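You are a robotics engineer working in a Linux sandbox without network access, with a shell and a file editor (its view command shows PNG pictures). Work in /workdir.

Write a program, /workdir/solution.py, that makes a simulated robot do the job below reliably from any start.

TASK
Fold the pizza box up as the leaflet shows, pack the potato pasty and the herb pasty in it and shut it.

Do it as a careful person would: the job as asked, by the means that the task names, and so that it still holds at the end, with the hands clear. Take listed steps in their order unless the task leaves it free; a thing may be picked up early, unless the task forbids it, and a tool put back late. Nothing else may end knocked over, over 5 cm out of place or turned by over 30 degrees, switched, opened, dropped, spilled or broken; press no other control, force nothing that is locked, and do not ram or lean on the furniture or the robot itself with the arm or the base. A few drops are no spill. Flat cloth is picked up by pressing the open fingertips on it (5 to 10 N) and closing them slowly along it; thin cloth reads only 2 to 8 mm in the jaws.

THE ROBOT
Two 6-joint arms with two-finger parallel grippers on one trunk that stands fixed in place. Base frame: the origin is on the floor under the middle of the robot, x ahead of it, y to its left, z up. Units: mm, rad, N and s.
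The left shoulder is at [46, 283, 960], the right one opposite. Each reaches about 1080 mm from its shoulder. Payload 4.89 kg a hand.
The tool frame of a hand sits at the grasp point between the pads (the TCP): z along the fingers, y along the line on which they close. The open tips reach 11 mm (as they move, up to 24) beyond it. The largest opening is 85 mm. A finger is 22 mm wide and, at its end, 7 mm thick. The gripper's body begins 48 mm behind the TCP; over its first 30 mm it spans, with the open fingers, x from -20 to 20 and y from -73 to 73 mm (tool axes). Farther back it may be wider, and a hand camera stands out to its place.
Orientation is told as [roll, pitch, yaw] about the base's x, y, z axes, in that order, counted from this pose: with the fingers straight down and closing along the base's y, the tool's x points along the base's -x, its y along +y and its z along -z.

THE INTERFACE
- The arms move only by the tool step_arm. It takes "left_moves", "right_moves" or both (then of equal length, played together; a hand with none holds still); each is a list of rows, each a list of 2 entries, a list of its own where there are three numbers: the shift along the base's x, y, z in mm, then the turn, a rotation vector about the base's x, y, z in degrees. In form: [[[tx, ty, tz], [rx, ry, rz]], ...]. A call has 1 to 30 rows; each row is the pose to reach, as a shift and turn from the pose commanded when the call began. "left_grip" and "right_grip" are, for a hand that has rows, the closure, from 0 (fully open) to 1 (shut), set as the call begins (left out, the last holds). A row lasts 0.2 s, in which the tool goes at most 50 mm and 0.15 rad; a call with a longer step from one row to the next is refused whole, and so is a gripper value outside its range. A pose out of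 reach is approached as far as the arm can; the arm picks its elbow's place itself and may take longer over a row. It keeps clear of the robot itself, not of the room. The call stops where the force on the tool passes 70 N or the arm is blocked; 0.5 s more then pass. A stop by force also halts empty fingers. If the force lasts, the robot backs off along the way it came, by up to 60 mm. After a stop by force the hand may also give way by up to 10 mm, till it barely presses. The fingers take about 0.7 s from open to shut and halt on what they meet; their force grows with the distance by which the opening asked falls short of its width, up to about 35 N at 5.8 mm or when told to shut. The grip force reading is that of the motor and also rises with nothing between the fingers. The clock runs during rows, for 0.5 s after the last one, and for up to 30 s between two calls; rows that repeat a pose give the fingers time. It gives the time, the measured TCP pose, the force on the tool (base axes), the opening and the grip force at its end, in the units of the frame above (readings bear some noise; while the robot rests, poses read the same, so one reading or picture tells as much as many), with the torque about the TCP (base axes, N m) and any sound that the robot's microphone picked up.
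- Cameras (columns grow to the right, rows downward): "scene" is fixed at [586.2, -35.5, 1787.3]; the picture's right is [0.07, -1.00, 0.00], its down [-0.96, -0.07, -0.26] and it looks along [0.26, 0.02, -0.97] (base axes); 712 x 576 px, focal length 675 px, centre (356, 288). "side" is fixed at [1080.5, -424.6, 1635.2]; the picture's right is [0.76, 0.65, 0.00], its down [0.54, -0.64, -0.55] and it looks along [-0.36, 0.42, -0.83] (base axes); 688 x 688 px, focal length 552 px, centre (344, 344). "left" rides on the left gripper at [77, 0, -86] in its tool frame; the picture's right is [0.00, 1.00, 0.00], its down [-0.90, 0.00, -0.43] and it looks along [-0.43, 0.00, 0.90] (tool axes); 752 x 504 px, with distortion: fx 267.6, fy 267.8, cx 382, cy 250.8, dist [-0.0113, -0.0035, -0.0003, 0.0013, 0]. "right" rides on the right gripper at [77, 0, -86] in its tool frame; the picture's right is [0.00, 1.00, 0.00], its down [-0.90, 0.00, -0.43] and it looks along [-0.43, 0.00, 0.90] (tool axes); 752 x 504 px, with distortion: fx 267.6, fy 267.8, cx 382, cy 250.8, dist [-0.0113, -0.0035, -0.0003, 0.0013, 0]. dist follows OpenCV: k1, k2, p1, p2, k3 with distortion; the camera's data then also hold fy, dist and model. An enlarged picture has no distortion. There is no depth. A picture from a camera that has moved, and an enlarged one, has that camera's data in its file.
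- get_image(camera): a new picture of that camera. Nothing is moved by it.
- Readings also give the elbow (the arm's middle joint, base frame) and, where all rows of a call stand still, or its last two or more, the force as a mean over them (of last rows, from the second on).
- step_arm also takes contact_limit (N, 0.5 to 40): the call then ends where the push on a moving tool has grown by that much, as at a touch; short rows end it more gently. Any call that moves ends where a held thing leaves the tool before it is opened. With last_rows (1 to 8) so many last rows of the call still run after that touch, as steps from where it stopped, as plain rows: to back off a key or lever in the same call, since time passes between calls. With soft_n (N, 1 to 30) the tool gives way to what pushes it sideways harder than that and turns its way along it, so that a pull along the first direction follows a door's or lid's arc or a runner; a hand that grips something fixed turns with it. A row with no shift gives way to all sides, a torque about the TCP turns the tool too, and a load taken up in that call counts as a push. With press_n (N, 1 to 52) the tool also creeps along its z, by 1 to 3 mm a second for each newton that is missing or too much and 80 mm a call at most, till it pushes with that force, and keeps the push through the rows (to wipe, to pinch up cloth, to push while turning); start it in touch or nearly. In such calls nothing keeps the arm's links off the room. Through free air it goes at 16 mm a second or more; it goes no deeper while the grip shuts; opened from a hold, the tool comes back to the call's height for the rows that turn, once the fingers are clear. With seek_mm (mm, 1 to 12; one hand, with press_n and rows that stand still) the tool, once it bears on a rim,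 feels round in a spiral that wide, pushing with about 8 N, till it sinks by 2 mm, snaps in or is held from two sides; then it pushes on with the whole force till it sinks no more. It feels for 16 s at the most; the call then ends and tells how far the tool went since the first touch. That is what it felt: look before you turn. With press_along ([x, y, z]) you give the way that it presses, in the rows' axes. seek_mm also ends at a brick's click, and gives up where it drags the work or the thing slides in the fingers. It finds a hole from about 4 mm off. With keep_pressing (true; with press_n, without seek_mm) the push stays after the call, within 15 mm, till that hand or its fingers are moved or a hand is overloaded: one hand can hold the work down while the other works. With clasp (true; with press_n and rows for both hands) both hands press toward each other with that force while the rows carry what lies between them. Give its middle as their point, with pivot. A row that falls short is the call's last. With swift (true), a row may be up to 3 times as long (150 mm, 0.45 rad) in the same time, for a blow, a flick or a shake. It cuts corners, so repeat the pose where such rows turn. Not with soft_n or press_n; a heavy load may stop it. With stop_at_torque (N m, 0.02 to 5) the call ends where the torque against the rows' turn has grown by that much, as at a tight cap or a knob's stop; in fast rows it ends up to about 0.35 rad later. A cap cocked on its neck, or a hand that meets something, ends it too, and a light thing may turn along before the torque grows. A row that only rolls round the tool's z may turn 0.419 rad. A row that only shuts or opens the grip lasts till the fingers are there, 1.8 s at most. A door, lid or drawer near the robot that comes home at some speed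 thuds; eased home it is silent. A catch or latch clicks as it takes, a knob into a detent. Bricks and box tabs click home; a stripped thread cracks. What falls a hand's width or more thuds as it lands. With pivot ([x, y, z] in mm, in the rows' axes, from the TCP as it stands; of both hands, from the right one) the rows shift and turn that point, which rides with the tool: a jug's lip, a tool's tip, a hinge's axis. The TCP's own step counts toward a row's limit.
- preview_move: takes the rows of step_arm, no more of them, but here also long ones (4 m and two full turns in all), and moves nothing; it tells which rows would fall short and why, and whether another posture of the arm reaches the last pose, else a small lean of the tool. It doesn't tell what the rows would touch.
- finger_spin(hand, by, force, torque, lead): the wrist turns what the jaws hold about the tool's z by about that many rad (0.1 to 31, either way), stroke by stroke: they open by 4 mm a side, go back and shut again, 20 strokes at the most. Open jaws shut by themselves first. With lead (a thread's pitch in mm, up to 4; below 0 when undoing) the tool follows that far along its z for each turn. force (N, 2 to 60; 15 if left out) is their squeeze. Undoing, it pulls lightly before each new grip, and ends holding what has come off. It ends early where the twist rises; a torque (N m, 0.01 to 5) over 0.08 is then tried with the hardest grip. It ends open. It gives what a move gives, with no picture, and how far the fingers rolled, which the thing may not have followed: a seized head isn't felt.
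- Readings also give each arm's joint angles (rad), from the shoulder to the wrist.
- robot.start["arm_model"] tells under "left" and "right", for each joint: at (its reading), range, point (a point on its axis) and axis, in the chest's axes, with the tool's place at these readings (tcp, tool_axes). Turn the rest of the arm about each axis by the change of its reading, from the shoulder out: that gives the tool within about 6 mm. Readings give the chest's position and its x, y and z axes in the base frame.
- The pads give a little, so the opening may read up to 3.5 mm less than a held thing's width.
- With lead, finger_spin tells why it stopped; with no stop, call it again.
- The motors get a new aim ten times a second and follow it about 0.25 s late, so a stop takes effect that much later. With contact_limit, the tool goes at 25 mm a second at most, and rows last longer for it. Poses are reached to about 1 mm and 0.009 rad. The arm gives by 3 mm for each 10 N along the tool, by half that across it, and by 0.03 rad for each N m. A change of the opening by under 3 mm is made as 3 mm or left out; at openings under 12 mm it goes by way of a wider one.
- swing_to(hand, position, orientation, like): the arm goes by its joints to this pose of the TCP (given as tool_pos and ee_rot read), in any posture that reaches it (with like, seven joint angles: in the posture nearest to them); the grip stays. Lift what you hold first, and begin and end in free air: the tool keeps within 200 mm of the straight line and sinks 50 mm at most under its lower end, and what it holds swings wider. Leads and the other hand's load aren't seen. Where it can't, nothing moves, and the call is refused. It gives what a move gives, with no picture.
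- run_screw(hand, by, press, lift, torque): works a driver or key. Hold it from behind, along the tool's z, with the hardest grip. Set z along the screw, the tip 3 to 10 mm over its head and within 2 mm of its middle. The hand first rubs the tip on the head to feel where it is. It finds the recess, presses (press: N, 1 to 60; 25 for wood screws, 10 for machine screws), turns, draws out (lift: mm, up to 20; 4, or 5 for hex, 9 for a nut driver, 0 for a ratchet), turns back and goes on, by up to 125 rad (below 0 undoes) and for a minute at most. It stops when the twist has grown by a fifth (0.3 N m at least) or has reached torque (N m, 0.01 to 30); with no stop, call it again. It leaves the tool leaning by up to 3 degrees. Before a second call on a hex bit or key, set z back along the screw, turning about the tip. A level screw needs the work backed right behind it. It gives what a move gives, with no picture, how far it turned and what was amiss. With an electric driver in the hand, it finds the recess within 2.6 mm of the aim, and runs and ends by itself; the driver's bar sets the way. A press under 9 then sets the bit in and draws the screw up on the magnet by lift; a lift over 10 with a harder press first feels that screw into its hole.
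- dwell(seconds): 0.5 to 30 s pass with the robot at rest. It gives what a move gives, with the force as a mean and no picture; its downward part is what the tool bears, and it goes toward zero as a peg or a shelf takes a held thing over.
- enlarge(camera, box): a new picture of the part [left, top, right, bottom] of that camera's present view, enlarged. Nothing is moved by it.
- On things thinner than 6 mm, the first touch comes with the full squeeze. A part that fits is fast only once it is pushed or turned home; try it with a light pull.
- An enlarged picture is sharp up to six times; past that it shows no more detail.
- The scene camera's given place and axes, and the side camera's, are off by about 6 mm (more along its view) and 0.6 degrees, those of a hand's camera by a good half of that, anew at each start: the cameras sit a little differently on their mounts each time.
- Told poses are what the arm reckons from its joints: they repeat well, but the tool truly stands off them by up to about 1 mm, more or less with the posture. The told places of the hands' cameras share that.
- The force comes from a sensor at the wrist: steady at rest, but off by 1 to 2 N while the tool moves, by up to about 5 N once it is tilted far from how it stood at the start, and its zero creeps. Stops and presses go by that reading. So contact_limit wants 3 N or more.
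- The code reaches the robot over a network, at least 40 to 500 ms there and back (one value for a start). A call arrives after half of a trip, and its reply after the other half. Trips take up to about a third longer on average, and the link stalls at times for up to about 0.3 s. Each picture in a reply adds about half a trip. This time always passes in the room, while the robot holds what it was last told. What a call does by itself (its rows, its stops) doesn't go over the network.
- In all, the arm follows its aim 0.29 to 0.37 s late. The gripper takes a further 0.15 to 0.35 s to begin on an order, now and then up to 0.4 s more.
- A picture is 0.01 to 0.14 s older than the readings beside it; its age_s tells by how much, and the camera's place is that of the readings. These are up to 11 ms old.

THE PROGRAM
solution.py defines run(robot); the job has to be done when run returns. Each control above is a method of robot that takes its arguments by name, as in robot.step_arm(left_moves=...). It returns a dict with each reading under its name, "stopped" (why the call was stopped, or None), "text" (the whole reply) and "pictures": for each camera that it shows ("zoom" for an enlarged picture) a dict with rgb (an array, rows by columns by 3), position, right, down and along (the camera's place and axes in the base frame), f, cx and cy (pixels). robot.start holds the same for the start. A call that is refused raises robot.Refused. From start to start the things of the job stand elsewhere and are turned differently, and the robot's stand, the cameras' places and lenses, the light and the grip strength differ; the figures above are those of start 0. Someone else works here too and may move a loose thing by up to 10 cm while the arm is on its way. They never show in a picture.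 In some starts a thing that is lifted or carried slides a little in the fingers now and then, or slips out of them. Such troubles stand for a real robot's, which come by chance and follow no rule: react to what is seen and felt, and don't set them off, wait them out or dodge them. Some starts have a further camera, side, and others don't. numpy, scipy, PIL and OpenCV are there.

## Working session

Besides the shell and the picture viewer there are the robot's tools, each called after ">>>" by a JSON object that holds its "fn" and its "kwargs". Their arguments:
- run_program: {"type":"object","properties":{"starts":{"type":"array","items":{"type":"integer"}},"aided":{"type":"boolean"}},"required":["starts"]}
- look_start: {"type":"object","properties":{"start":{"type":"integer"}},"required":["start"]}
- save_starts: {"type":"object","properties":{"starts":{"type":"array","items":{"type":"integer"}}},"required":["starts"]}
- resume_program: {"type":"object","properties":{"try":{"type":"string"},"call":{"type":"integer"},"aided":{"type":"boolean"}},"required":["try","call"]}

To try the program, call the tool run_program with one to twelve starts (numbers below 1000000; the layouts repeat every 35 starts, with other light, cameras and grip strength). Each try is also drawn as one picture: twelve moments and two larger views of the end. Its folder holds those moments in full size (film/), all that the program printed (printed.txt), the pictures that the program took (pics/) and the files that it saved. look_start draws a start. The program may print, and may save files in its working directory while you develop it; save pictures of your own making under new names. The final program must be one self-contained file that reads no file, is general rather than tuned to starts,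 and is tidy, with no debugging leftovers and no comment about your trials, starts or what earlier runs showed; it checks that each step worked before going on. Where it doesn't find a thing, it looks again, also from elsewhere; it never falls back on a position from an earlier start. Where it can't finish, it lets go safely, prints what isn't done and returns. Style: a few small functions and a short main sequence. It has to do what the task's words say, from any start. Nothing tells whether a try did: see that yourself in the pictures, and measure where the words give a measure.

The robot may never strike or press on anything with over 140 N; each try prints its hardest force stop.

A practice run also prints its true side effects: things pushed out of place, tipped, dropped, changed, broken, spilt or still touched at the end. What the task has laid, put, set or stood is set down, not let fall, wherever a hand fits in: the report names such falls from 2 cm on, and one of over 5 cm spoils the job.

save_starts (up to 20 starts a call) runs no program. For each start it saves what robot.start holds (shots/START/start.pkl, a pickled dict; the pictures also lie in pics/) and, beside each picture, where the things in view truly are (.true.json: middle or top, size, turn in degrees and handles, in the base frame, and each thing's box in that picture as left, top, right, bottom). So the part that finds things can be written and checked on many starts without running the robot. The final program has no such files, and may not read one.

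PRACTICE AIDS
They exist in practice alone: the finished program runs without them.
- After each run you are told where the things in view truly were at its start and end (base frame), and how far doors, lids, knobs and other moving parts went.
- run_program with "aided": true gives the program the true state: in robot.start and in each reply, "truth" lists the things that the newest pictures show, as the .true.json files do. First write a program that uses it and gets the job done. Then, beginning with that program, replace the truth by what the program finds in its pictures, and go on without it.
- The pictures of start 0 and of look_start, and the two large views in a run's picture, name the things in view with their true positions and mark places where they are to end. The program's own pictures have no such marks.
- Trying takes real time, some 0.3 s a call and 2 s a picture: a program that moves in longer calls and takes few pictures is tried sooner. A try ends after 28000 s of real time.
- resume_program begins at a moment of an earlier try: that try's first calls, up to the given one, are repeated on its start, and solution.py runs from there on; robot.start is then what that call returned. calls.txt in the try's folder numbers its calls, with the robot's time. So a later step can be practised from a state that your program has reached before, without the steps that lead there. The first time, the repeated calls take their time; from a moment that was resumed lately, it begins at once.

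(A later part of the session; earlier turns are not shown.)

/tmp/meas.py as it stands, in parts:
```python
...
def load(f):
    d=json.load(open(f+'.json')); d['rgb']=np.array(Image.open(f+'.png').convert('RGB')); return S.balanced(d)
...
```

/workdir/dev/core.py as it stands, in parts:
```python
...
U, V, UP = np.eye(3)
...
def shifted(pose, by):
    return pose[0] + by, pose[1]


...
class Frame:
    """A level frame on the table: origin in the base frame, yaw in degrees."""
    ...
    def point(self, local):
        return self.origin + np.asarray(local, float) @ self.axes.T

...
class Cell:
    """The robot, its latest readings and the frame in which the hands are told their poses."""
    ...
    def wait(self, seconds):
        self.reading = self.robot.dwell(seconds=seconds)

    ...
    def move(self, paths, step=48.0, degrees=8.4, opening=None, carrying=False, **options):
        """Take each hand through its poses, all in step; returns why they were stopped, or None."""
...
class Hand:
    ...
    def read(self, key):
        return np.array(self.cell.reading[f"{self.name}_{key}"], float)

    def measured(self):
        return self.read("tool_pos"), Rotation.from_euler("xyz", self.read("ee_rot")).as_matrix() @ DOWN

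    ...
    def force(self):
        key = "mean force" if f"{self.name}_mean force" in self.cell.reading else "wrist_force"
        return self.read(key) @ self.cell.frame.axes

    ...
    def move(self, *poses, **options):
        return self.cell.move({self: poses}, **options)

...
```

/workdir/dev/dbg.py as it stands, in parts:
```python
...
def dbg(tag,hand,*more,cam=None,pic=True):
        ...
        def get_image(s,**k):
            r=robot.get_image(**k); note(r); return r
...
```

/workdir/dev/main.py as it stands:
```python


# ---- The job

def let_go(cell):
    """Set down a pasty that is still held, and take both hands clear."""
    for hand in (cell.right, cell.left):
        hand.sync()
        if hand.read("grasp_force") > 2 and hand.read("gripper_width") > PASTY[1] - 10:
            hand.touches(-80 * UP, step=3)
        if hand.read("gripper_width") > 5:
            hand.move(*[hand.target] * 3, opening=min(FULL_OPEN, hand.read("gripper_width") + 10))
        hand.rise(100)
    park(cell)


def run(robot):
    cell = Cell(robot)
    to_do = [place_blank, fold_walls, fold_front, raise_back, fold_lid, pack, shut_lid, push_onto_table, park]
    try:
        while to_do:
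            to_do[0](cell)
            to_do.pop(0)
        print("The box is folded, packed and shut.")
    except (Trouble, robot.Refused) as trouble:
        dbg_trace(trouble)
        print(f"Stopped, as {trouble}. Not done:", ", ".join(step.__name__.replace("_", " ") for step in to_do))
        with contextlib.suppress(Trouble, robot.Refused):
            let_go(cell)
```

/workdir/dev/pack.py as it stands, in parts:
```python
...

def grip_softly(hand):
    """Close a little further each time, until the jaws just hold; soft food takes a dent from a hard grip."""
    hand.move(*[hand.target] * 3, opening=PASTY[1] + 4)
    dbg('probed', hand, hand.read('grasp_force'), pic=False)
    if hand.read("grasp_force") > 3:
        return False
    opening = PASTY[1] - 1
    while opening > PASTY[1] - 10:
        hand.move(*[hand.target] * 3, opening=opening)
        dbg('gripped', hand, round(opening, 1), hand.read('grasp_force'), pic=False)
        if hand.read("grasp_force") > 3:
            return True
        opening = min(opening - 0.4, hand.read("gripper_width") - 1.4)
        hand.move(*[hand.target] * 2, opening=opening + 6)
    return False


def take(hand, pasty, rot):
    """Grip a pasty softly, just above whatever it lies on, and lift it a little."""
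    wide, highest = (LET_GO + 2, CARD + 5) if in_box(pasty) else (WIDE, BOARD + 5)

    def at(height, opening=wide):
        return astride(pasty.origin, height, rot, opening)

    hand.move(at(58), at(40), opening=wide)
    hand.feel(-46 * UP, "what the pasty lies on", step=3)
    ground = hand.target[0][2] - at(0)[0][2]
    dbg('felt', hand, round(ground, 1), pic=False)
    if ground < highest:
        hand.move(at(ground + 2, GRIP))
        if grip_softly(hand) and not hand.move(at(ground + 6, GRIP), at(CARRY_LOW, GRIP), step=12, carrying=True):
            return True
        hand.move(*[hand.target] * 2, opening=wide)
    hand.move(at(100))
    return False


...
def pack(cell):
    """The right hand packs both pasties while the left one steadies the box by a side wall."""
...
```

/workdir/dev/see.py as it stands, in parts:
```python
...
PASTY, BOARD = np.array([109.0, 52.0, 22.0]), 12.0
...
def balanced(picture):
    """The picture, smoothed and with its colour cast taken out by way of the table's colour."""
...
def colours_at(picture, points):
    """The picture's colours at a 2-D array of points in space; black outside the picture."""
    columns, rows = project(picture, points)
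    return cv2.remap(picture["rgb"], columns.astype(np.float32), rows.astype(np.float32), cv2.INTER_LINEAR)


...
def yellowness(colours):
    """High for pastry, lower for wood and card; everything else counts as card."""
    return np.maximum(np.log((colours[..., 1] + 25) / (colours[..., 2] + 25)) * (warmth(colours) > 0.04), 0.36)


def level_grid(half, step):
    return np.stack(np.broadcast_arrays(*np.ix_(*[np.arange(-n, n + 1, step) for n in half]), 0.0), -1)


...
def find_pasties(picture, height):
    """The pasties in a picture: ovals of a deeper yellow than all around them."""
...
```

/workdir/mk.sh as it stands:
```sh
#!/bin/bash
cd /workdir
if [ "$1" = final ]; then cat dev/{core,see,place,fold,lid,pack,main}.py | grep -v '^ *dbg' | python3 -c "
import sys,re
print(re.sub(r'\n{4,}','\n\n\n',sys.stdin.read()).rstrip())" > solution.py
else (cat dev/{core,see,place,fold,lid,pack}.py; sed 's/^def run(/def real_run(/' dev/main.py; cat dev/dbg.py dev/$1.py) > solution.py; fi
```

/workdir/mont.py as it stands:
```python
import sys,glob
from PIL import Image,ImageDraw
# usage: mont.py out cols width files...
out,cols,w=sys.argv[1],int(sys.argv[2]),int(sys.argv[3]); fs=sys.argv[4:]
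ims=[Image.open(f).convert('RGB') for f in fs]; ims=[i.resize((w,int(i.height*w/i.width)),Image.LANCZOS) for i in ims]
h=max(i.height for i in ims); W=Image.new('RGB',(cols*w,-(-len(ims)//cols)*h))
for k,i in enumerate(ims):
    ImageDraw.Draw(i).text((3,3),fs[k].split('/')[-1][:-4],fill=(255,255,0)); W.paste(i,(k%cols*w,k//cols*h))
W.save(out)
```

View /tmp/m.png

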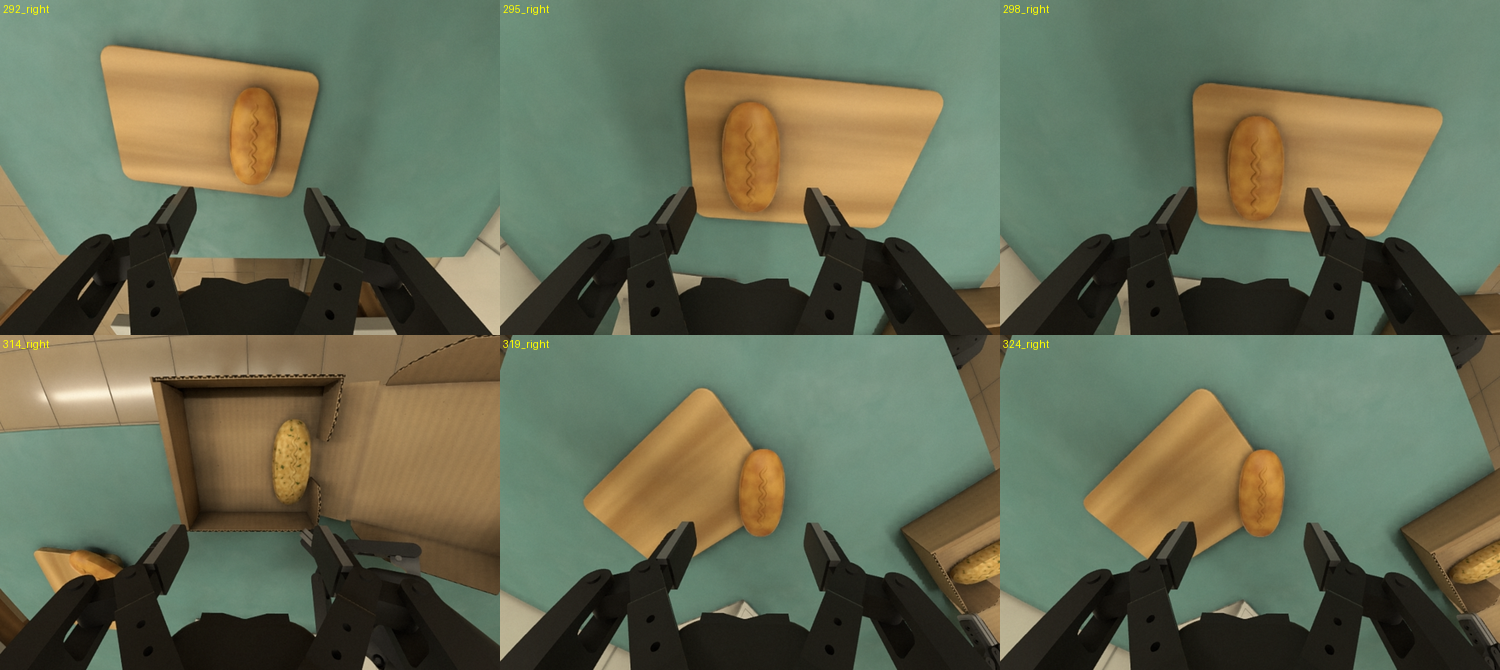

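```bash
cd /workdir && python3 - <<'EOF'
import json,glob
for s in (0,3,5):
    j=json.load(open(f'shots/{s}/pics/000_scene.true.json'))
    j=j if isinstance(j,list) else j.get('things',j)
    for t in j:
        if 'pasty' in t['name']: print(s,t)
EOF
grep -h "see\|gripped\|felt\|set:" runs/035_start7/printed.txt | cut -c1-200 | tail -24
for d in runs/040_*; do python3 - $d <<'EOF'
import sys
L=[l.split() for l in open(sys.argv[1]+'/calls.txt')]
k=''.join(l[3][0] for l in L); i=k.find('gp')
print(sys.argv[1],[len(x) for x in k[i:].replace('p','').split('g')])
EOF
done
```

```text
0 {'name': 'potato pasty', 'centre': [869.0, -239.0, 763.0], 'size': [109.0, 52.0, 22.0], 'yaw': -105.0, 'tilt': 0, 'foot_top_z': [752.0, 773.0], 'box': [471, 268, 539, 309]}
0 {'name': 'herb pasty', 'centre': [963.0, -274.0, 763.0], 'size': [109.0, 52.0, 22.0], 'yaw': -114.0, 'tilt': 0, 'foot_top_z': [752.0, 773.0], 'box': [496, 212, 561, 256]}
3 {'name': 'potato pasty', 'centre': [913.0, -200.0, 763.0], 'size': [109.0, 52.0, 22.0], 'yaw': 110.0, 'tilt': 0, 'foot_top_z': [752.0, 773.0], 'box': [500, 396, 573, 438]}
3 {'name': 'herb pasty', 'centre': [816.0, -227.0, 763.0], 'size': [109.0, 52.0, 22.0], 'yaw': 101.0, 'tilt': 0, 'foot_top_z': [752.0, 773.0], 'box': [480, 454, 553, 506]}
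5 {'name': 'potato pasty', 'centre': [935.0, -233.0, 763.0], 'size': [109.0, 52.0, 22.0], 'yaw': 87.0, 'tilt': 0, 'foot_top_z': [752.0, 773.0], 'box': [464, 148, 528, 189]}
5 {'name': 'herb pasty', 'centre': [836.0, -220.0, 763.0], 'size': [109.0, 52.0, 22.0], 'yaw': 78.0, 'tilt': 0, 'foot_top_z': [752.0, 773.0], 'box': [484, 206, 553, 243]}
430s felt: e=[-0.8 -0.1  0. ] F=[-0.2  0.5  0.8] w=76.4  11.929945825397692
432s gripped: e=[-0.7 -0.3 -0.2] F=[-0.1  0.1 -0.9] w=51.5  51.0 0.5
436s gripped: e=[0. 0. 0.] F=[-0.1 -0.4  0. ] w=49.9  49.8 0.1
439s gripped: e=[-0.2  0.1  0.1] F=[-0.4  0.3  0.1] w=49.2  48.199999999999996 2.5
443s gripped: e=[0. 0. 0.] F=[-0.3  0.1  0.2] w=56.8  47.5 0.0
446s gripped: e=[-0.3 -0.1 -0.3] F=[-0.9  0.3  0.6] w=47.6  47.0 1.8
450s gripped: e=[-0.2 -0.1  0.5] F=[-0.   0.1  0.5] w=46.5  45.9 4.5
460s set: e=[0. 0. 0.] F=[-0.1 -0.1  0. ] w=46.5  False 3.9
464s see  [630 110] 0 s0.16 (h err [ 3  2 -9] 1) [1008 -216] -35 s0.12 (p err [ 2 13  0] 31) [648  14] 0 s0.07 (h err [-15  98  -9] 1)
476s see  [622 168] 0 s0.15 (h err [ 12 -20  -9] 3) [1006 -182] -65 s0.12 (p err [27 -1  0] 1)
480s see  [1008 -212] -60 s0.11 (p err [ 0 10  0] 6)
484s see  [1010 -200] -40 s0.11 (p err [10 -1  0] 26)
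488s see  [1008 -202] -65 s0.15 (p err [8 6 0] 1)
492s see  [1010 -198] -40 s0.11 (p err [11 -2  0] 26)
501s felt: e=[-0.  -0.4  0. ] F=[0.6 0.8 0.5] w=75.9  11.20131515089836
505s gripped: e=[-0.5 -0.6  1.7] F=[0.7 1.4 3.4] w=55.7  51.0 20.7
514s set: e=[0. 0. 0.] F=[1.6 0.7 1. ] w=54.5  False 15.6
520s see  [638  78] -20 s0.19 (p err [ 4  5 -9] 3) [650 138] -15 s0.09 (h err [-18   6  -9] -12)
523s see  [664  68] -30 s0.09 (p err [-25   1  -9] -7)
525s see  [654  72] -35 s0.12 (p err [-14   1  -9] -12)
531s felt: e=[0.3 0.3 0. ] F=[-0.2  0.2  0.7] w=63.2  5.550613350109931
535s gripped: e=[-0.3  0.5  0.4] F=[-0.2 -0.3  2.1] w=52.9  51.0 8.3
542s set: e=[0. 0. 0.] F=[ 0.2  0.3 -0.1] w=52.9  False 7.4
547s see  [624  84] 0 s0.14 (p err [-9  3 -9] -9) [652 142] -15 s0.09 (h err [-20   5  -9] -12)
runs/040_start11 [0, 1, 1, 19, 5, 5, 1, 1, 11, 5, 31]
runs/040_start13 [0, 1, 1, 15, 5, 5, 1, 1, 9, 5, 31]
runs/040_start14 [0, 1, 1, 11, 5, 5, 1, 1, 20, 5, 32]
runs/040_start19 [0, 1, 1, 9, 5, 5, 1, 1, 9, 5, 30]
runs/040_start35 [0, 1, 1, 11, 5, 5, 1, 1, 14, 5, 31]
runs/040_start37 [0, 1, 1, 26, 5, 5, 1, 1, 11, 5, 31]
runs/040_start38 [0, 1, 1, 35, 5, 5, 1, 1, 9, 5, 30]
runs/040_start47 [0, 1, 1, 1, 1, 27, 5, 5, 1, 1, 13, 5, 30]
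runs/040_start5 [0, 1, 1, 27, 5, 5, 1, 1, 1, 14, 1, 1, 1, 1, 1, 1, 1, 1, 1, 1, 1, 1, 1, 1, 4]
runs/040_start6 [0, 1, 1, 17, 5, 5, 1, 1, 10, 5, 30]
```

```bash
cd /workdir && grep -h EXTRA runs/035_start7/printed.txt | cut -c1-160; sed -n 186,206p runs/040_start38/calls.txt | tr '\n' ';'; cat > dev/probe.py <<'EOF'
def main(robot):
    print({k:v for k,v in robot.start.items() if k.startswith('right') and 'joint' not in k or k in('t','heard','stopped')})
    print([t for t in robot.get_image(camera='right').get('truth',[]) if 'pasty' in t['name']])
    robot.enlarge(camera='right',box=[230,120,530,400])
EOF
./mk.sh probe
```

```text
  220s EXTRA None stopped in row 5 (left hand): the held thing left the tool; the commanded pose is now the measured one
  252s EXTRA None stopped in row 1 (right hand): the held thing left the tool; the commanded pose is now the measured one
  269s EXTRA click, click None
  436s EXTRA None stopped in row 3 (right hand): the held thing left the tool; the commanded pose is now the measured one
  443s EXTRA None stopped in row 3 (right hand): the held thing left the tool; the commanded pose is now the measured one
186 412.6 s step_arm;187 412.7 s get_image;188 413.3 s preview_move;189 416.0 s step_arm;190 416.1 s get_image;191 416.7 s preview_move;192 417.7 s step_arm;193 417.8 s get_image;194 419.6 s step_arm;195 422.8 s step_arm;196 423.8 s step_arm;197 425.8 s step_arm;198 427.6 s step_arm;199 429.0 s step_arm;200 431.7 s step_arm;201 433.1 s step_arm;202 435.1 s step_arm;203 436.1 s step_arm;204 437.7 s step_arm;205 439.6 s step_arm;206 440.6 s step_arm;
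```

>>> {"fn": "resume_program", "kwargs": {"try": "040_start38", "call": 226, "aided": true}}

```text
start 38: the program ran to its end; ended at 474 s after 2 calls; force stops 0; side effects: pasty broken; pastybox right side is still touched; pasty is still touched; picture: runs/041_start38/film.png
truly, at the start (base frame, mm): pizza box middle [753.0, 183.0, 741.0], turned -14.0 degrees; potato pasty middle [913.0, -200.0, 763.0], turned 110.0 degrees; pizza box inside top [753.0, 185.0, 743.0], turned -14.0 degrees; herb pasty middle [816.0, -227.0, 763.0], turned 101.0 degrees; cooling board middle [865.0, -213.0, 746.0], turned 105.0 degrees; pizza box left back ear middle [676.0, 315.0, 741.0], turned to 0.0 degrees (shut 90.0, open 0.0); pizza box back wall middle [779.0, 291.0, 741.0], turned to -0.0 degrees (shut 90.0, open 0.0); pizza box left side middle [649.0, 208.0, 741.0], turned to -0.0 degrees (shut 90.0, open 0.0); pizza box left lid wing middle [711.0, 420.0, 741.0], turned to 0.0 degrees (shut 90.0, open 0.0); pizza box lid middle [804.0, 394.0, 741.0], turned to 0.0 degrees (shut 90.0, open 0.0); pizza box right back ear middle [882.0, 266.0, 741.0], turned to 0.0 degrees (shut 90.0, open 0.0); pizza box left front ear middle [623.0, 99.0, 741.0], turned to -0.0 degrees (shut 90.0, open 0.0); pizza box right side middle [856.0, 158.0, 741.0], turned to 0.0 degrees (shut 90.0, open 0.0); pizza box right lid wing middle [898.0, 375.0, 741.0], turned to 0.0 degrees (shut 90.0, open 0.0); pizza box front wall middle [727.0, 75.0, 741.0], turned to -0.0 degrees (shut 90.0, open 0.0); pizza box lid flap middle [827.0, 493.0, 741.0], turned to 0.0 degrees (shut 90.0, open 0.0)
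truly, at the end (base frame, mm): pizza box middle [679.0, 101.0, 742.0], turned -1.0 degrees; potato pasty middle [913.0, -200.0, 763.0], turned 110.0 degrees; pizza box inside top [679.0, 102.0, 743.0], turned -1.0 degrees; herb pasty middle [817.0, -227.0, 763.0], turned 102.0 degrees; cooling board middle [865.0, -213.0, 746.0], turned 105.0 degrees; pizza box right back ear middle [735.0, 182.0, 765.0], turned to 91.2 degrees (shut 90.0, open 0.0); pizza box right side middle [760.0, 99.0, 766.0], turned to 91.5 degrees (shut 90.0, open 0.0); pizza box back wall middle [682.0, 208.0, 755.0], turned to 32.0 degrees (shut 90.0, open 0.0); pizza box right lid wing middle [772.0, 291.0, 825.0], turned to 55.7 degrees (shut 90.0, open 0.0); pizza box lid middle [684.0, 298.0, 810.0], turned to -0.4 degrees (shut 90.0, open 0.0); pizza box left back ear middle [628.0, 184.0, 766.0], turned to 92.2 degrees (shut 90.0, open 0.0); pizza box right front ear middle [729.0, 16.0, 765.0], turned to 89.6 degrees (shut 90.0, open 0.0); pizza box wall top middle [677.0, 17.0, 790.0], turned to 93.2 degrees (shut 90.0, open 0.0); pizza box inner wall middle [677.0, 21.0, 766.0], turned to 85.9 degrees (shut 90.0, open 0.0); pizza box left side middle [598.0, 103.0, 766.0], turned to 90.9 degrees (shut 90.0, open 0.0); pizza box front wall middle [677.0, 14.0, 766.0], turned to 89.4 degrees (shut 90.0, open 0.0)
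truly, parts that move: pizza box left back ear turns from 90 (shut) to 0 (open) degrees: 0 at the start, -3.2 to 159.7 on the way, 92.2 at the end; pizza box back wall turns from 90 (shut) to 0 (open) degrees: -0 at the start, -0.1 to 90.6 on the way, 32 at the end; pizza box left side turns from 90 (shut) to 0 (open) degrees: -0 at the start, -0 to 136.1 on the way, 90.9 at the end; pizza box left lid wing turns from 90 (shut) to 0 (open) degrees: 0 at the start, 0 to 100.4 on the way, 57.5 at the end; pizza box lid turns from 90 (shut) to 0 (open) degrees: 0 at the start, -1 to 6 on the way, -0.4 at the end; pizza box right back ear turns from 90 (shut) to 0 (open) degrees: 0 at the start, -2.9 to 157.6 on the way, 91.2 at the end; pizza box left front ear turns from 90 (shut) to 0 (open) degrees: -0 at the start, -3.2 to 155.9 on the way, 89.6 at the end; pizza box right side turns from 90 (shut) to 0 (open) degrees: 0 at the start, 0 to 135.9 on the way, 91.5 at the end
{'stopped': None, 't': 474.0, 'right_tool_pos': [816.3, -225.1, 774.8], 'right_ee_rot': [0.002, -0.002, -1.375], 'right_wrist_force': [-0.1, -0.6, -0.4], 'right_mean force': [0.11, -0.83, -0.29], 'right_wrist_torque': [0.1, 0.02, -0.01], 'right_gripper_width': 45.2, 'right_grasp_force': 3.6, 'right_elbow': [394.0, -385.8, 1220.8]}
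[{'name': 'potato pasty', 'centre': [913.0, -200.0, 763.0], 'size': [109.0, 52.0, 22.0], 'yaw': 110.0, 'tilt': 0, 'foot_top_z': [752.0, 773.0]}, {'name': 'herb pasty', 'centre': [817.0, -227.0, 763.0], 'size': [109.0, 52.0, 22.0], 'yaw': 102.0, 'tilt': 0, 'foot_top_z': [752.0, 774.0]}]
```

```bash
cd /workdir && ls runs/041_start38/pics; python3 mont.py /tmp/m.png 3 600 runs/041_start38/pics/00[12]_*.png runs/040_start38/pics/{232,270,277,306}_right.png
```

```text
271_right.json
271_right.png
272_zoom.json
272_zoom.pngTraceback (most recent call last):
  File "/workdir/mont.py", line 5, in <module>
    ims=[Image.open(f).convert('RGB') for f in fs]; ims=[i.resize((w,int(i.height*w/i.width)),Image.LANCZOS) for i in ims]
         ~~~~~~~~~~^^^
    fp = builtins.open(filename, "rb")
FileNotFoundError: [Errno 2] No such file or directory: 'runs/041_start38/pics/00[12]_*.png'
```

View /tmp/m.png

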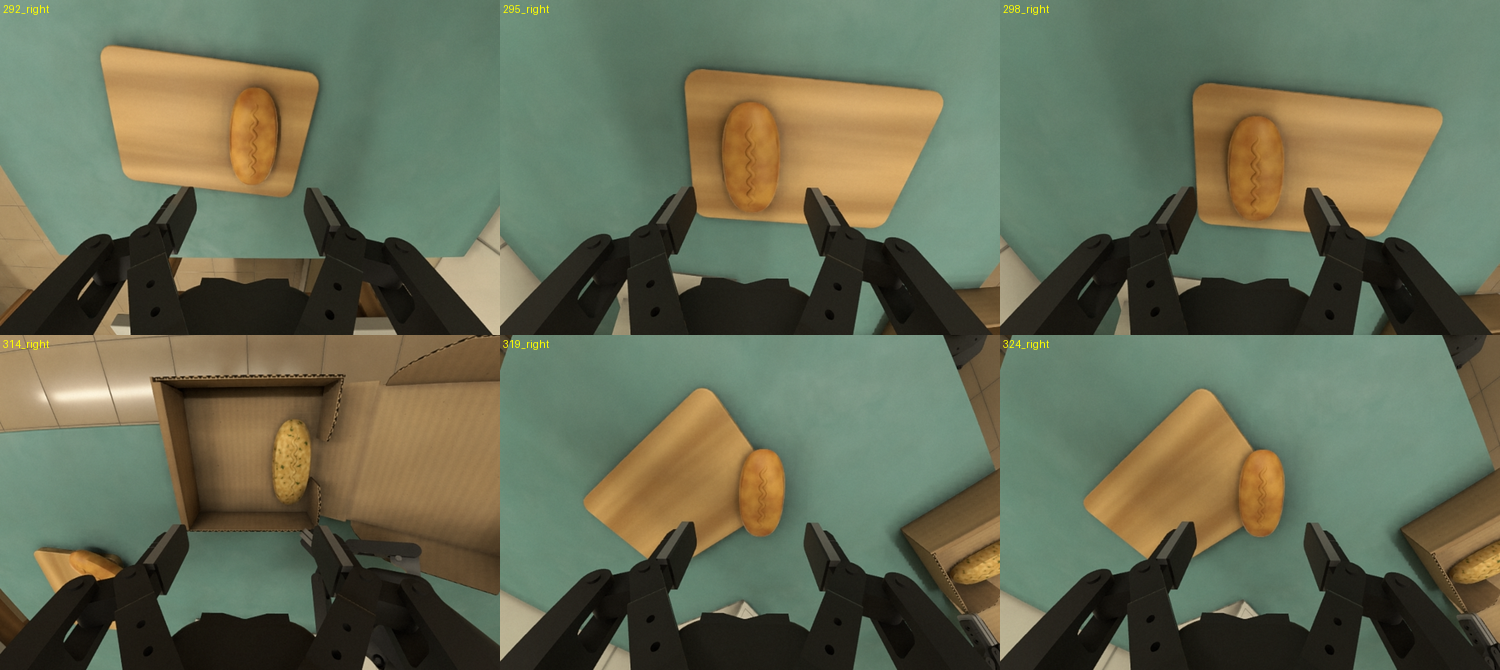

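```bash
cd /workdir && python3 mont.py /tmp/m.png 3 600 runs/041_start38/pics/27[12]_*.png runs/040_start38/pics/{232,270,277,306}_right.png
```

```text
(no output)
```

View /tmp/m.png

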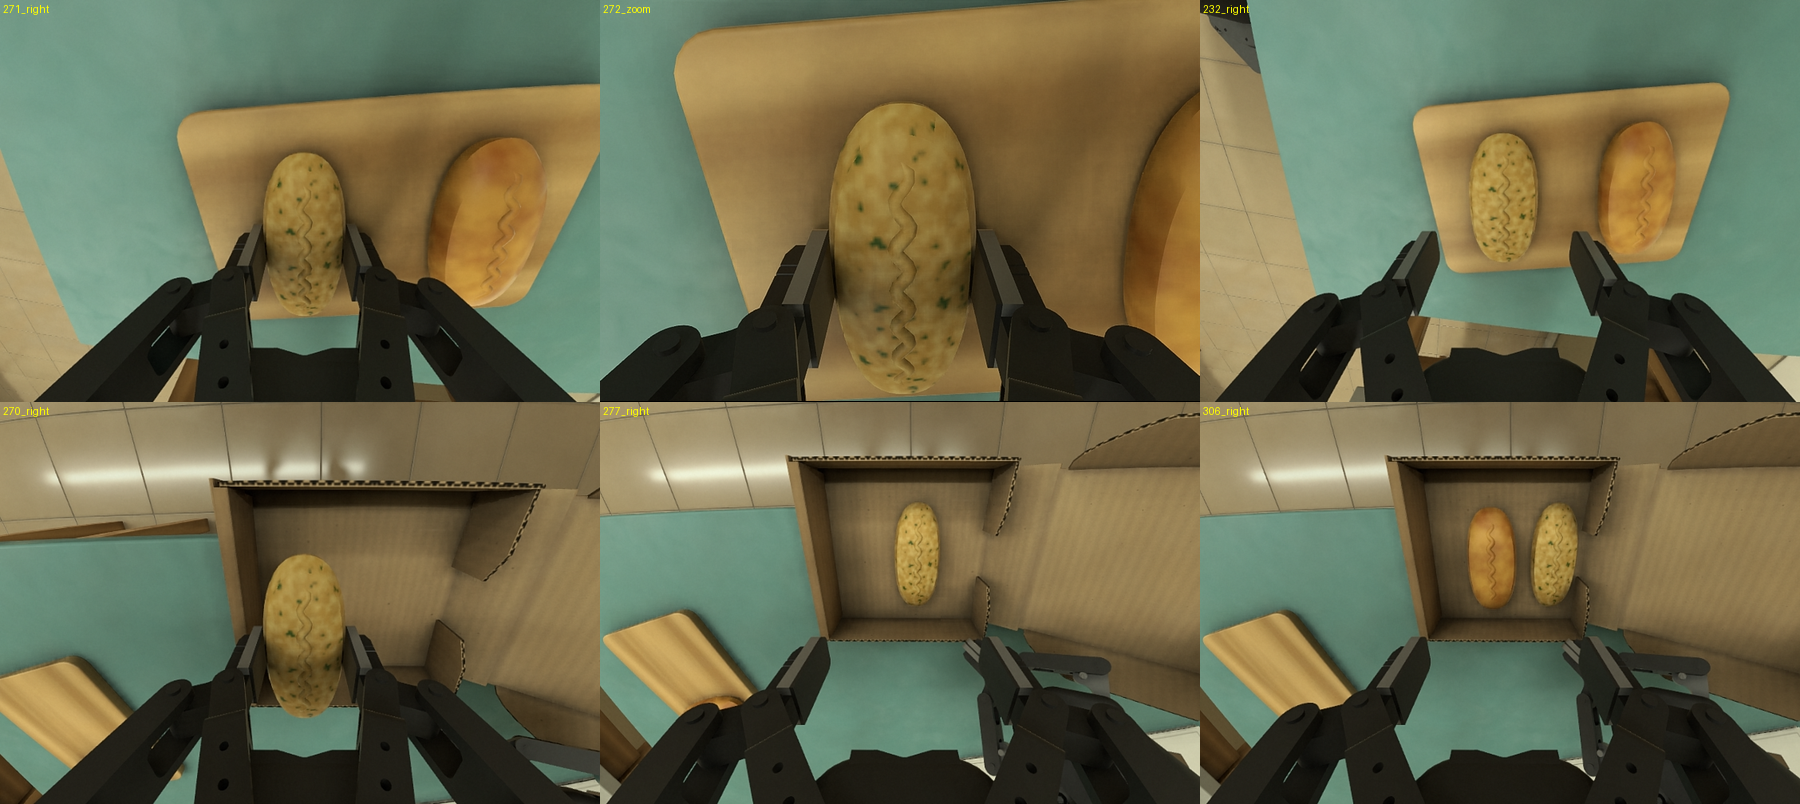

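```bash
cd /workdir; cat > dev/probe.py <<'EOF'
def herb_z(robot):
    return [(t['centre'][2],t['size'][1],t['tilt']) for t in robot.get_image(camera='right').get('truth',[]) if 'herb' in t['name']]
def main(robot):
    cell=Cell(robot); h=cell.right; print(h.measured()[0],h.read('gripper_width'))
    def rd(): return f"{h.read('gripper_width')}:{h.read('grasp_force')}"
    home=h.target
    for o in (52,51.5,51,51,50.5,50.5,50,50,50,49.5,49.5,49,49,48.5,48):
        h.move(*[home]*2,opening=o+6)
        st=h.move(*[home]*3,opening=o,carrying=True); s=f"{o}: {rd()} {'LEFT' if st else ''}"
        cell.wait(1.5); s+=f" wait {rd()}"
        st=h.move(shifted(home,6*UP),step=3,carrying=True); s+=f" up {rd()} {'LEFT' if st else ''} {herb_z(robot)} Fz {h.force[2]:.1f}"
        h.move(home,step=3)
        print(s)
EOF
./mk.sh probe
```

```text
(no output)
```

>>> {"fn": "resume_program", "kwargs": {"try": "040_start38", "call": 196, "aided": true}}

```text
start 38: the program ran to its end; ended at 545 s after 90 calls; force stops 0; side effects: pastybox right side is still touched; pasty is still touched; picture: runs/042_start38/film.png
truly, at the start (base frame, mm): pizza box middle [753.0, 183.0, 741.0], turned -14.0 degrees; potato pasty middle [913.0, -200.0, 763.0], turned 110.0 degrees; pizza box inside top [753.0, 185.0, 743.0], turned -14.0 degrees; herb pasty middle [816.0, -227.0, 763.0], turned 101.0 degrees; cooling board middle [865.0, -213.0, 746.0], turned 105.0 degrees; pizza box left back ear middle [676.0, 315.0, 741.0], turned to 0.0 degrees (shut 90.0, open 0.0); pizza box back wall middle [779.0, 291.0, 741.0], turned to -0.0 degrees (shut 90.0, open 0.0); pizza box left side middle [649.0, 208.0, 741.0], turned to -0.0 degrees (shut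 90.0, open 0.0); pizza box left lid wing middle [711.0, 420.0, 741.0], turned to 0.0 degrees (shut 90.0, open 0.0); pizza box lid middle [804.0, 394.0, 741.0], turned to 0.0 degrees (shut 90.0, open 0.0); pizza box right back ear middle [882.0, 266.0, 741.0], turned to 0.0 degrees (shut 90.0, open 0.0); pizza box left front ear middle [623.0, 99.0, 741.0], turned to -0.0 degrees (shut 90.0, open 0.0); pizza box right side middle [856.0, 158.0, 741.0], turned to 0.0 degrees (shut 90.0, open 0.0); pizza box right lid wing middle [898.0, 375.0, 741.0], turned to 0.0 degrees (shut 90.0, open 0.0); pizza box front wall middle [727.0, 75.0, 741.0], turned to -0.0 degrees (shut 90.0, open 0.0); pizza box lid flap middle [827.0, 493.0, 741.0], turned to 0.0 degrees (shut 90.0, open 0.0)
truly, at the end (base frame, mm): pizza box middle [679.0, 101.0, 742.0], turned -1.0 degrees; potato pasty middle [913.0, -200.0, 763.0], turned 110.0 degrees; pizza box inside top [679.0, 103.0, 743.0], turned -1.0 degrees; herb pasty middle [816.0, -223.0, 763.0], turned 102.0 degrees; pizza box right back ear middle [734.0, 182.0, 765.0], turned to 91.1 degrees (shut 90.0, open 0.0); cooling board middle [865.0, -213.0, 746.0], turned 105.0 degrees; pizza box right side middle [760.0, 99.0, 766.0], turned to 91.5 degrees (shut 90.0, open 0.0); pizza box back wall middle [682.0, 208.0, 755.0], turned to 32.0 degrees (shut 90.0, open 0.0); pizza box right lid wing middle [771.0, 291.0, 825.0], turned to 55.7 degrees (shut 90.0, open 0.0); pizza box lid middle [684.0, 299.0, 810.0], turned to -0.4 degrees (shut 90.0, open 0.0); pizza box left back ear middle [627.0, 184.0, 766.0], turned to 92.2 degrees (shut 90.0, open 0.0); pizza box right front ear middle [729.0, 16.0, 765.0], turned to 89.6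 degrees (shut 90.0, open 0.0); pizza box wall top middle [677.0, 17.0, 790.0], turned to 93.2 degrees (shut 90.0, open 0.0); pizza box inner wall middle [677.0, 21.0, 766.0], turned to 85.9 degrees (shut 90.0, open 0.0); pizza box left side middle [598.0, 103.0, 766.0], turned to 90.9 degrees (shut 90.0, open 0.0); pizza box front wall middle [677.0, 14.0, 766.0], turned to 89.4 degrees (shut 90.0, open 0.0)
truly, parts that move: pizza box left back ear turns from 90 (shut) to 0 (open) degrees: 0 at the start, -3.2 to 159.7 on the way, 92.2 at the end; pizza box back wall turns from 90 (shut) to 0 (open) degrees: -0 at the start, -0.1 to 90.6 on the way, 32 at the end; pizza box left side turns from 90 (shut) to 0 (open) degrees: -0 at the start, -0 to 136.1 on the way, 90.9 at the end; pizza box left lid wing turns from 90 (shut) to 0 (open) degrees: 0 at the start, 0 to 100.4 on the way, 57.5 at the end; pizza box lid turns from 90 (shut) to 0 (open) degrees: 0 at the start, -1 to 6 on the way, -0.4 at the end; pizza box right back ear turns from 90 (shut) to 0 (open) degrees: 0 at the start, -2.9 to 157.6 on the way, 91.1 at the end; pizza box left front ear turns from 90 (shut) to 0 (open) degrees: -0 at the start, -3.2 to 155.9 on the way, 89.6 at the end; pizza box right side turns from 90 (shut) to 0 (open) degrees: 0 at the start, 0 to 135.9 on the way, 91.5 at the end
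[ 816.6 -226.4  774.1] 76.4
52: 52.4:0.1  wait 52.4:0.0 up 52.4:0.2  [(763.0, 52.0, 0)] Fz -0.8
51.5: 51.6:0.5  wait 51.6:0.5 up 51.6:0.7  [(763.0, 52.0, 1)] Fz -1.4
51: 51.6:0.3  wait 51.6:0.0 up 51.6:0.6  [(763.0, 52.0, 0)] Fz -1.0
51: 51.6:0.5  wait 51.6:0.2 up 51.6:0.4  [(763.0, 52.0, 0)] Fz -1.1
50.5: 51.2:0.9  wait 51.2:1.1 up 51.2:0.4  [(769.0, 52.0, 0)] Fz -2.1
50.5: 51.2:0.3  wait 51.2:0.5 up 51.2:0.9  [(766.0, 52.0, 3)] Fz -1.4
50: 51.2:3.4 LEFT wait 50.8:1.9 up 50.4:1.5  [(768.0, 52.0, 0)] Fz -1.3
50: 50.4:0.1 LEFT wait 50.4:0.4 up 50.4:0.2  [(763.0, 52.0, 0)] Fz -0.2
50: 50.4:0.1  wait 50.4:0.0 up 50.4:0.1  [(763.0, 52.0, 0)] Fz -0.5
49.5: 50.0:0.9  wait 50.0:0.8 up 49.6:0.0  [(767.0, 52.0, 2)] Fz -1.5
49.5: 50.0:0.5  wait 50.0:0.1 up 50.0:1.1  [(763.0, 52.0, 0)] Fz -1.2
49: 49.6:0.8  wait 49.6:1.0 up 49.6:0.8  [(768.0, 52.0, 0)] Fz -1.1
49: 49.6:0.8  wait 49.6:0.2 up 49.6:0.5  [(768.0, 52.0, 1)] Fz -1.6
48.5: 49.2:0.9  wait 49.2:1.0 up 49.2:1.8  [(769.0, 52.0, 0)] Fz -0.7
48: 49.2:2.4  wait 49.2:1.9 up 48.8:2.2  [(768.0, 52.0, 0)] Fz -1.4
```

```bash
cd /workdir && cat > dev/probe.py <<'EOF'
def herb_z(robot):
    return [(t['centre'][2],t['tilt']) for t in robot.get_image(camera='right').get('truth',[]) if 'herb' in t['name']]
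def main(robot):
    cell=Cell(robot); h=cell.right
    def rd(): return f"{h.read('gripper_width')}:{h.read('grasp_force')}"
    home=h.target
    h.move(*[home]*3,opening=54.5)
    for o in (51,50.5,50,49.5,49,48.5,48,47.5,47.5,47.5):
        h.move(*[home]*2,opening=o+3.3); s=f"open {rd()} "
        st=h.move(*[home]*3,opening=o,carrying=True); s+=f"{o}: {rd()} {'LEFT' if st else ''}"
        for _ in range(4):
            cell.wait(0.6); s+=f" {rd()}"
        print(s)
    st=h.move(shifted(home,6*UP),shifted(home,30*UP),step=12,carrying=True); print(f" up {rd()} {'LEFT' if st else ''} {herb_z(robot)} Fz {h.force[2]:.1f}")
    h.move(shifted(home,[-100,50,30]),shifted(home,30*UP),home,step=30)
    print(f" back {rd()} {herb_z(robot)}")
EOF
./mk.sh probe
```

```text
(no output)
```

>>> {"fn": "resume_program", "kwargs": {"try": "040_start38", "call": 196, "aided": true}}

```text
start 38: the program ran to its end; ended at 511 s after 65 calls; force stops 0; side effects: pasty broken; pastybox right side is still touched; pasty is still touched; picture: runs/043_start38/film.png
truly, at the start (base frame, mm): pizza box middle [753.0, 183.0, 741.0], turned -14.0 degrees; potato pasty middle [913.0, -200.0, 763.0], turned 110.0 degrees; pizza box inside top [753.0, 185.0, 743.0], turned -14.0 degrees; herb pasty middle [816.0, -227.0, 763.0], turned 101.0 degrees; cooling board middle [865.0, -213.0, 746.0], turned 105.0 degrees; pizza box left back ear middle [676.0, 315.0, 741.0], turned to 0.0 degrees (shut 90.0, open 0.0); pizza box back wall middle [779.0, 291.0, 741.0], turned to -0.0 degrees (shut 90.0, open 0.0); pizza box left side middle [649.0, 208.0, 741.0], turned to -0.0 degrees (shut 90.0, open 0.0); pizza box left lid wing middle [711.0, 420.0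, 741.0], turned to 0.0 degrees (shut 90.0, open 0.0); pizza box lid middle [804.0, 394.0, 741.0], turned to 0.0 degrees (shut 90.0, open 0.0); pizza box right back ear middle [882.0, 266.0, 741.0], turned to 0.0 degrees (shut 90.0, open 0.0); pizza box left front ear middle [623.0, 99.0, 741.0], turned to -0.0 degrees (shut 90.0, open 0.0); pizza box right side middle [856.0, 158.0, 741.0], turned to 0.0 degrees (shut 90.0, open 0.0); pizza box right lid wing middle [898.0, 375.0, 741.0], turned to 0.0 degrees (shut 90.0, open 0.0); pizza box front wall middle [727.0, 75.0, 741.0], turned to -0.0 degrees (shut 90.0, open 0.0); pizza box lid flap middle [827.0, 493.0, 741.0], turned to 0.0 degrees (shut 90.0, open 0.0)
truly, at the end (base frame, mm): pizza box middle [679.0, 101.0, 742.0], turned -1.0 degrees; potato pasty middle [913.0, -200.0, 763.0], turned 110.0 degrees; pizza box inside top [679.0, 103.0, 743.0], turned -1.0 degrees; herb pasty middle [817.0, -227.0, 763.0], turned 102.0 degrees; cooling board middle [865.0, -213.0, 746.0], turned 105.0 degrees; pizza box right back ear middle [734.0, 182.0, 765.0], turned to 91.2 degrees (shut 90.0, open 0.0); pizza box right side middle [760.0, 99.0, 766.0], turned to 91.5 degrees (shut 90.0, open 0.0); pizza box back wall middle [682.0, 208.0, 755.0], turned to 32.0 degrees (shut 90.0, open 0.0); pizza box right lid wing middle [772.0, 291.0, 825.0], turned to 55.7 degrees (shut 90.0, open 0.0); pizza box lid middle [684.0, 299.0, 810.0], turned to -0.4 degrees (shut 90.0, open 0.0); pizza box left back ear middle [628.0, 184.0, 766.0], turned to 92.2 degrees (shut 90.0, open 0.0); pizza box wall top middle [677.0, 17.0, 790.0], turned to 93.2 degrees (shut 90.0, open 0.0); pizza box inner wall middle [677.0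, 21.0, 766.0], turned to 85.9 degrees (shut 90.0, open 0.0); pizza box left side middle [598.0, 103.0, 766.0], turned to 90.9 degrees (shut 90.0, open 0.0); pizza box front wall middle [677.0, 14.0, 766.0], turned to 89.4 degrees (shut 90.0, open 0.0); pizza box lid flap middle [685.0, 355.0, 868.0], turned to 99.0 degrees (shut 90.0, open 0.0)
truly, parts that move: pizza box left back ear turns from 90 (shut) to 0 (open) degrees: 0 at the start, 0 to 92.2 on the way, 92.2 at the end; pizza box back wall turns from 90 (shut) to 0 (open) degrees: -0 at the start, -0 to 32 on the way, 32 at the end; pizza box left side turns from 90 (shut) to 0 (open) degrees: -0 at the start, -0 to 91 on the way, 90.9 at the end; pizza box left lid wing turns from 90 (shut) to 0 (open) degrees: 0 at the start, 0 to 0 on the way, 0 at the end; pizza box lid turns from 90 (shut) to 0 (open) degrees: 0 at the start, -0.4 to 0 on the way, -0.4 at the end; pizza box right back ear turns from 90 (shut) to 0 (open) degrees: 0 at the start, 0 to 91.2 on the way, 91.2 at the end; pizza box left front ear turns from 90 (shut) to 0 (open) degrees: -0 at the start, -0 to -0 on the way, -0 at the end; pizza box right side turns from 90 (shut) to 0 (open) degrees: 0 at the start, 0 to 91.5 on the way, 91.5 at the end
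open 54.4:0.1 51: 51.6:0.3  51.6:1.1 51.6:0.2 51.6:0.2 51.6:0.5
open 54.4:0.1 50.5: 50.8:1.4  51.2:1.3 51.2:1.4 51.2:1.6 51.2:1.8
open 54.0:0.2 50: 50.8:1.7  50.8:1.5 50.8:1.7 50.8:1.7 50.8:2.3
open 53.2:0.0 49.5: 50.4:1.8  50.4:2.7 50.4:2.2 50.4:2.1 50.4:2.3
open 53.2:0.1 49: 50.4:2.4  50.4:2.4 50.4:2.2 50.4:2.1 50.4:2.7
open 52.8:0.1 48.5: 50.0:2.7  50.0:2.4 50.0:2.6 50.0:2.6 50.0:2.9
open 52.8:0.1 48: 49.6:4.2  49.6:4.3 49.6:4.2 49.6:4.5 49.6:4.5
open 52.0:0.3 47.5: 48.4:1.9 LEFT 48.4:2.7 48.4:2.7 48.4:3.3 48.4:2.2
open 51.2:0.5 47.5: 57.2:0.1 LEFT 48.0:0.2 48.0:0.5 48.0:0.6 48.0:0.6
open 50.8:0.1 47.5: 48.0:0.8  48.0:0.2 48.0:0.5 48.0:0.3 48.0:0.0
 up 48.0:0.0  [(763.0, 0)] Fz -0.4
 back 48.4:1.3 [(763.0, 0)]
```

```bash
cd /workdir; python3 - <<'EOF'
s=open('dev/pack.py').read()
a=s.index('def grip_softly'); b=s.index('def take(')
s=s[:a]+'''def grip_softly(hand):
    """Close a little further each time until the jaws just hold, in short strokes: a long one dents the pastry."""
    hand.move(*[hand.target] * 3, opening=PASTY[1] + 2)
    dbg('probed', hand, hand.read('grasp_force'), pic=False)
    if hand.read("grasp_force") > 3:
        return False
    for opening in PASTY[1] - np.arange(1.5, 5.1, 0.7):
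        hand.move(*[hand.target] * 3, opening=opening, carrying=True)
        dbg('gripped', hand, round(opening, 1), hand.read('grasp_force'), pic=False)
        if hand.read("grasp_force") > 1.8:
            return True
        hand.move(*[hand.target] * 2, opening=hand.read("gripper_width") + 3)
    return False


'''+s[b:]
open('dev/pack.py','w').write(s)
EOF
./mk.sh final; cat /tmp/ds.py | head -40; cat > /tmp/d1.py <<'EOF'
import sys,json,numpy as np,cv2
sys.path.insert(0,'/workdir'); import solution as S
from PIL import Image
def load(p):
    j=json.load(open(p+'.json')); j['rgb']=np.array(Image.open(p+'.png').convert('RGB')); return S.balanced(j)
if __name__=='__main__':
    out=[]
    for n in ('319_right','324_right','316_scene','298_right'):
        pic=load('/workdir/runs/040_start5/pics/'+n)
        rough=S.Frame((807,-164,763),45) if n[0]=='3' else S.Frame((935,-233,763),87)
        grid=S.level_grid((84,54),1.0); col=S.colours_at(pic,rough.point(grid))
        y=S.ndimage.gaussian_filter(S.yellowness(col),1.5); r=np.linalg.norm(grid/(S.PASTY/2),axis=-1)
        print(n,np.quantile(y[r<.8],[.05,.5]).round(3),np.quantile(y[np.abs(r-1.45)<.15],[.3,.6,.75,.85,.95]).round(3),S.find_pasties(pic,763))
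        out.append(np.vstack([col.clip(0,255),np.dstack([((y-.35)*600).clip(0,255)]*3)]))
    Image.fromarray(np.hstack(out).astype(np.uint8)).resize((109*8,169*4)).save('/tmp/m.png')
EOF
python3 /tmp/d1.py
```

```text
import json,glob,numpy as np,cv2,re,os
from PIL import Image
def load(f):
    j=json.load(open(f[:-4]+'.json')); j=j.get('camera',j) if isinstance(j.get('camera'),dict) else j
    j['rgb']=np.array(Image.open(f).convert('RGB')); return j
def ds():
    out=[]
    for d in sorted(glob.glob('/workdir/runs/036_*')):
        L=json.load(open(d+'/log.json')); F=[f for f in sorted(glob.glob(d+'/pics/*_right.png')) if not f.endswith('000_right.png')]
        k=0
        for tag,T in L:
            if k>=len(F): break
            out.append((d.split('_')[-1],tag,F[k],T)); k+=1
            if tag=='held' and False: k+=1
        if k!=len(F): print('mismatch',d,k,len(F))
    return out
if __name__=='__main__':
    for r in ds(): print(r[0],r[1],os.path.basename(r[2]),end=' | ')
    print(ds()[0][3]); print(open(ds()[0][2][:-4]+'.json').read()[:600])
319_right [0.568 0.625] [0.36  0.36  0.369 0.426 0.435] []
324_right [0.569 0.627] [0.36  0.36  0.368 0.426 0.437] []
316_scene [0.37  0.552] [0.36  0.36  0.364 0.418 0.536] [<solution.Frame object at 0x7f271658c6e0>, <solution.Frame object at 0x7f2715fb8050>]
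298_right [0.531 0.603] [0.362 0.403 0.419 0.428 0.439] [<solution.Frame object at 0x7f2715f74e90>]
```

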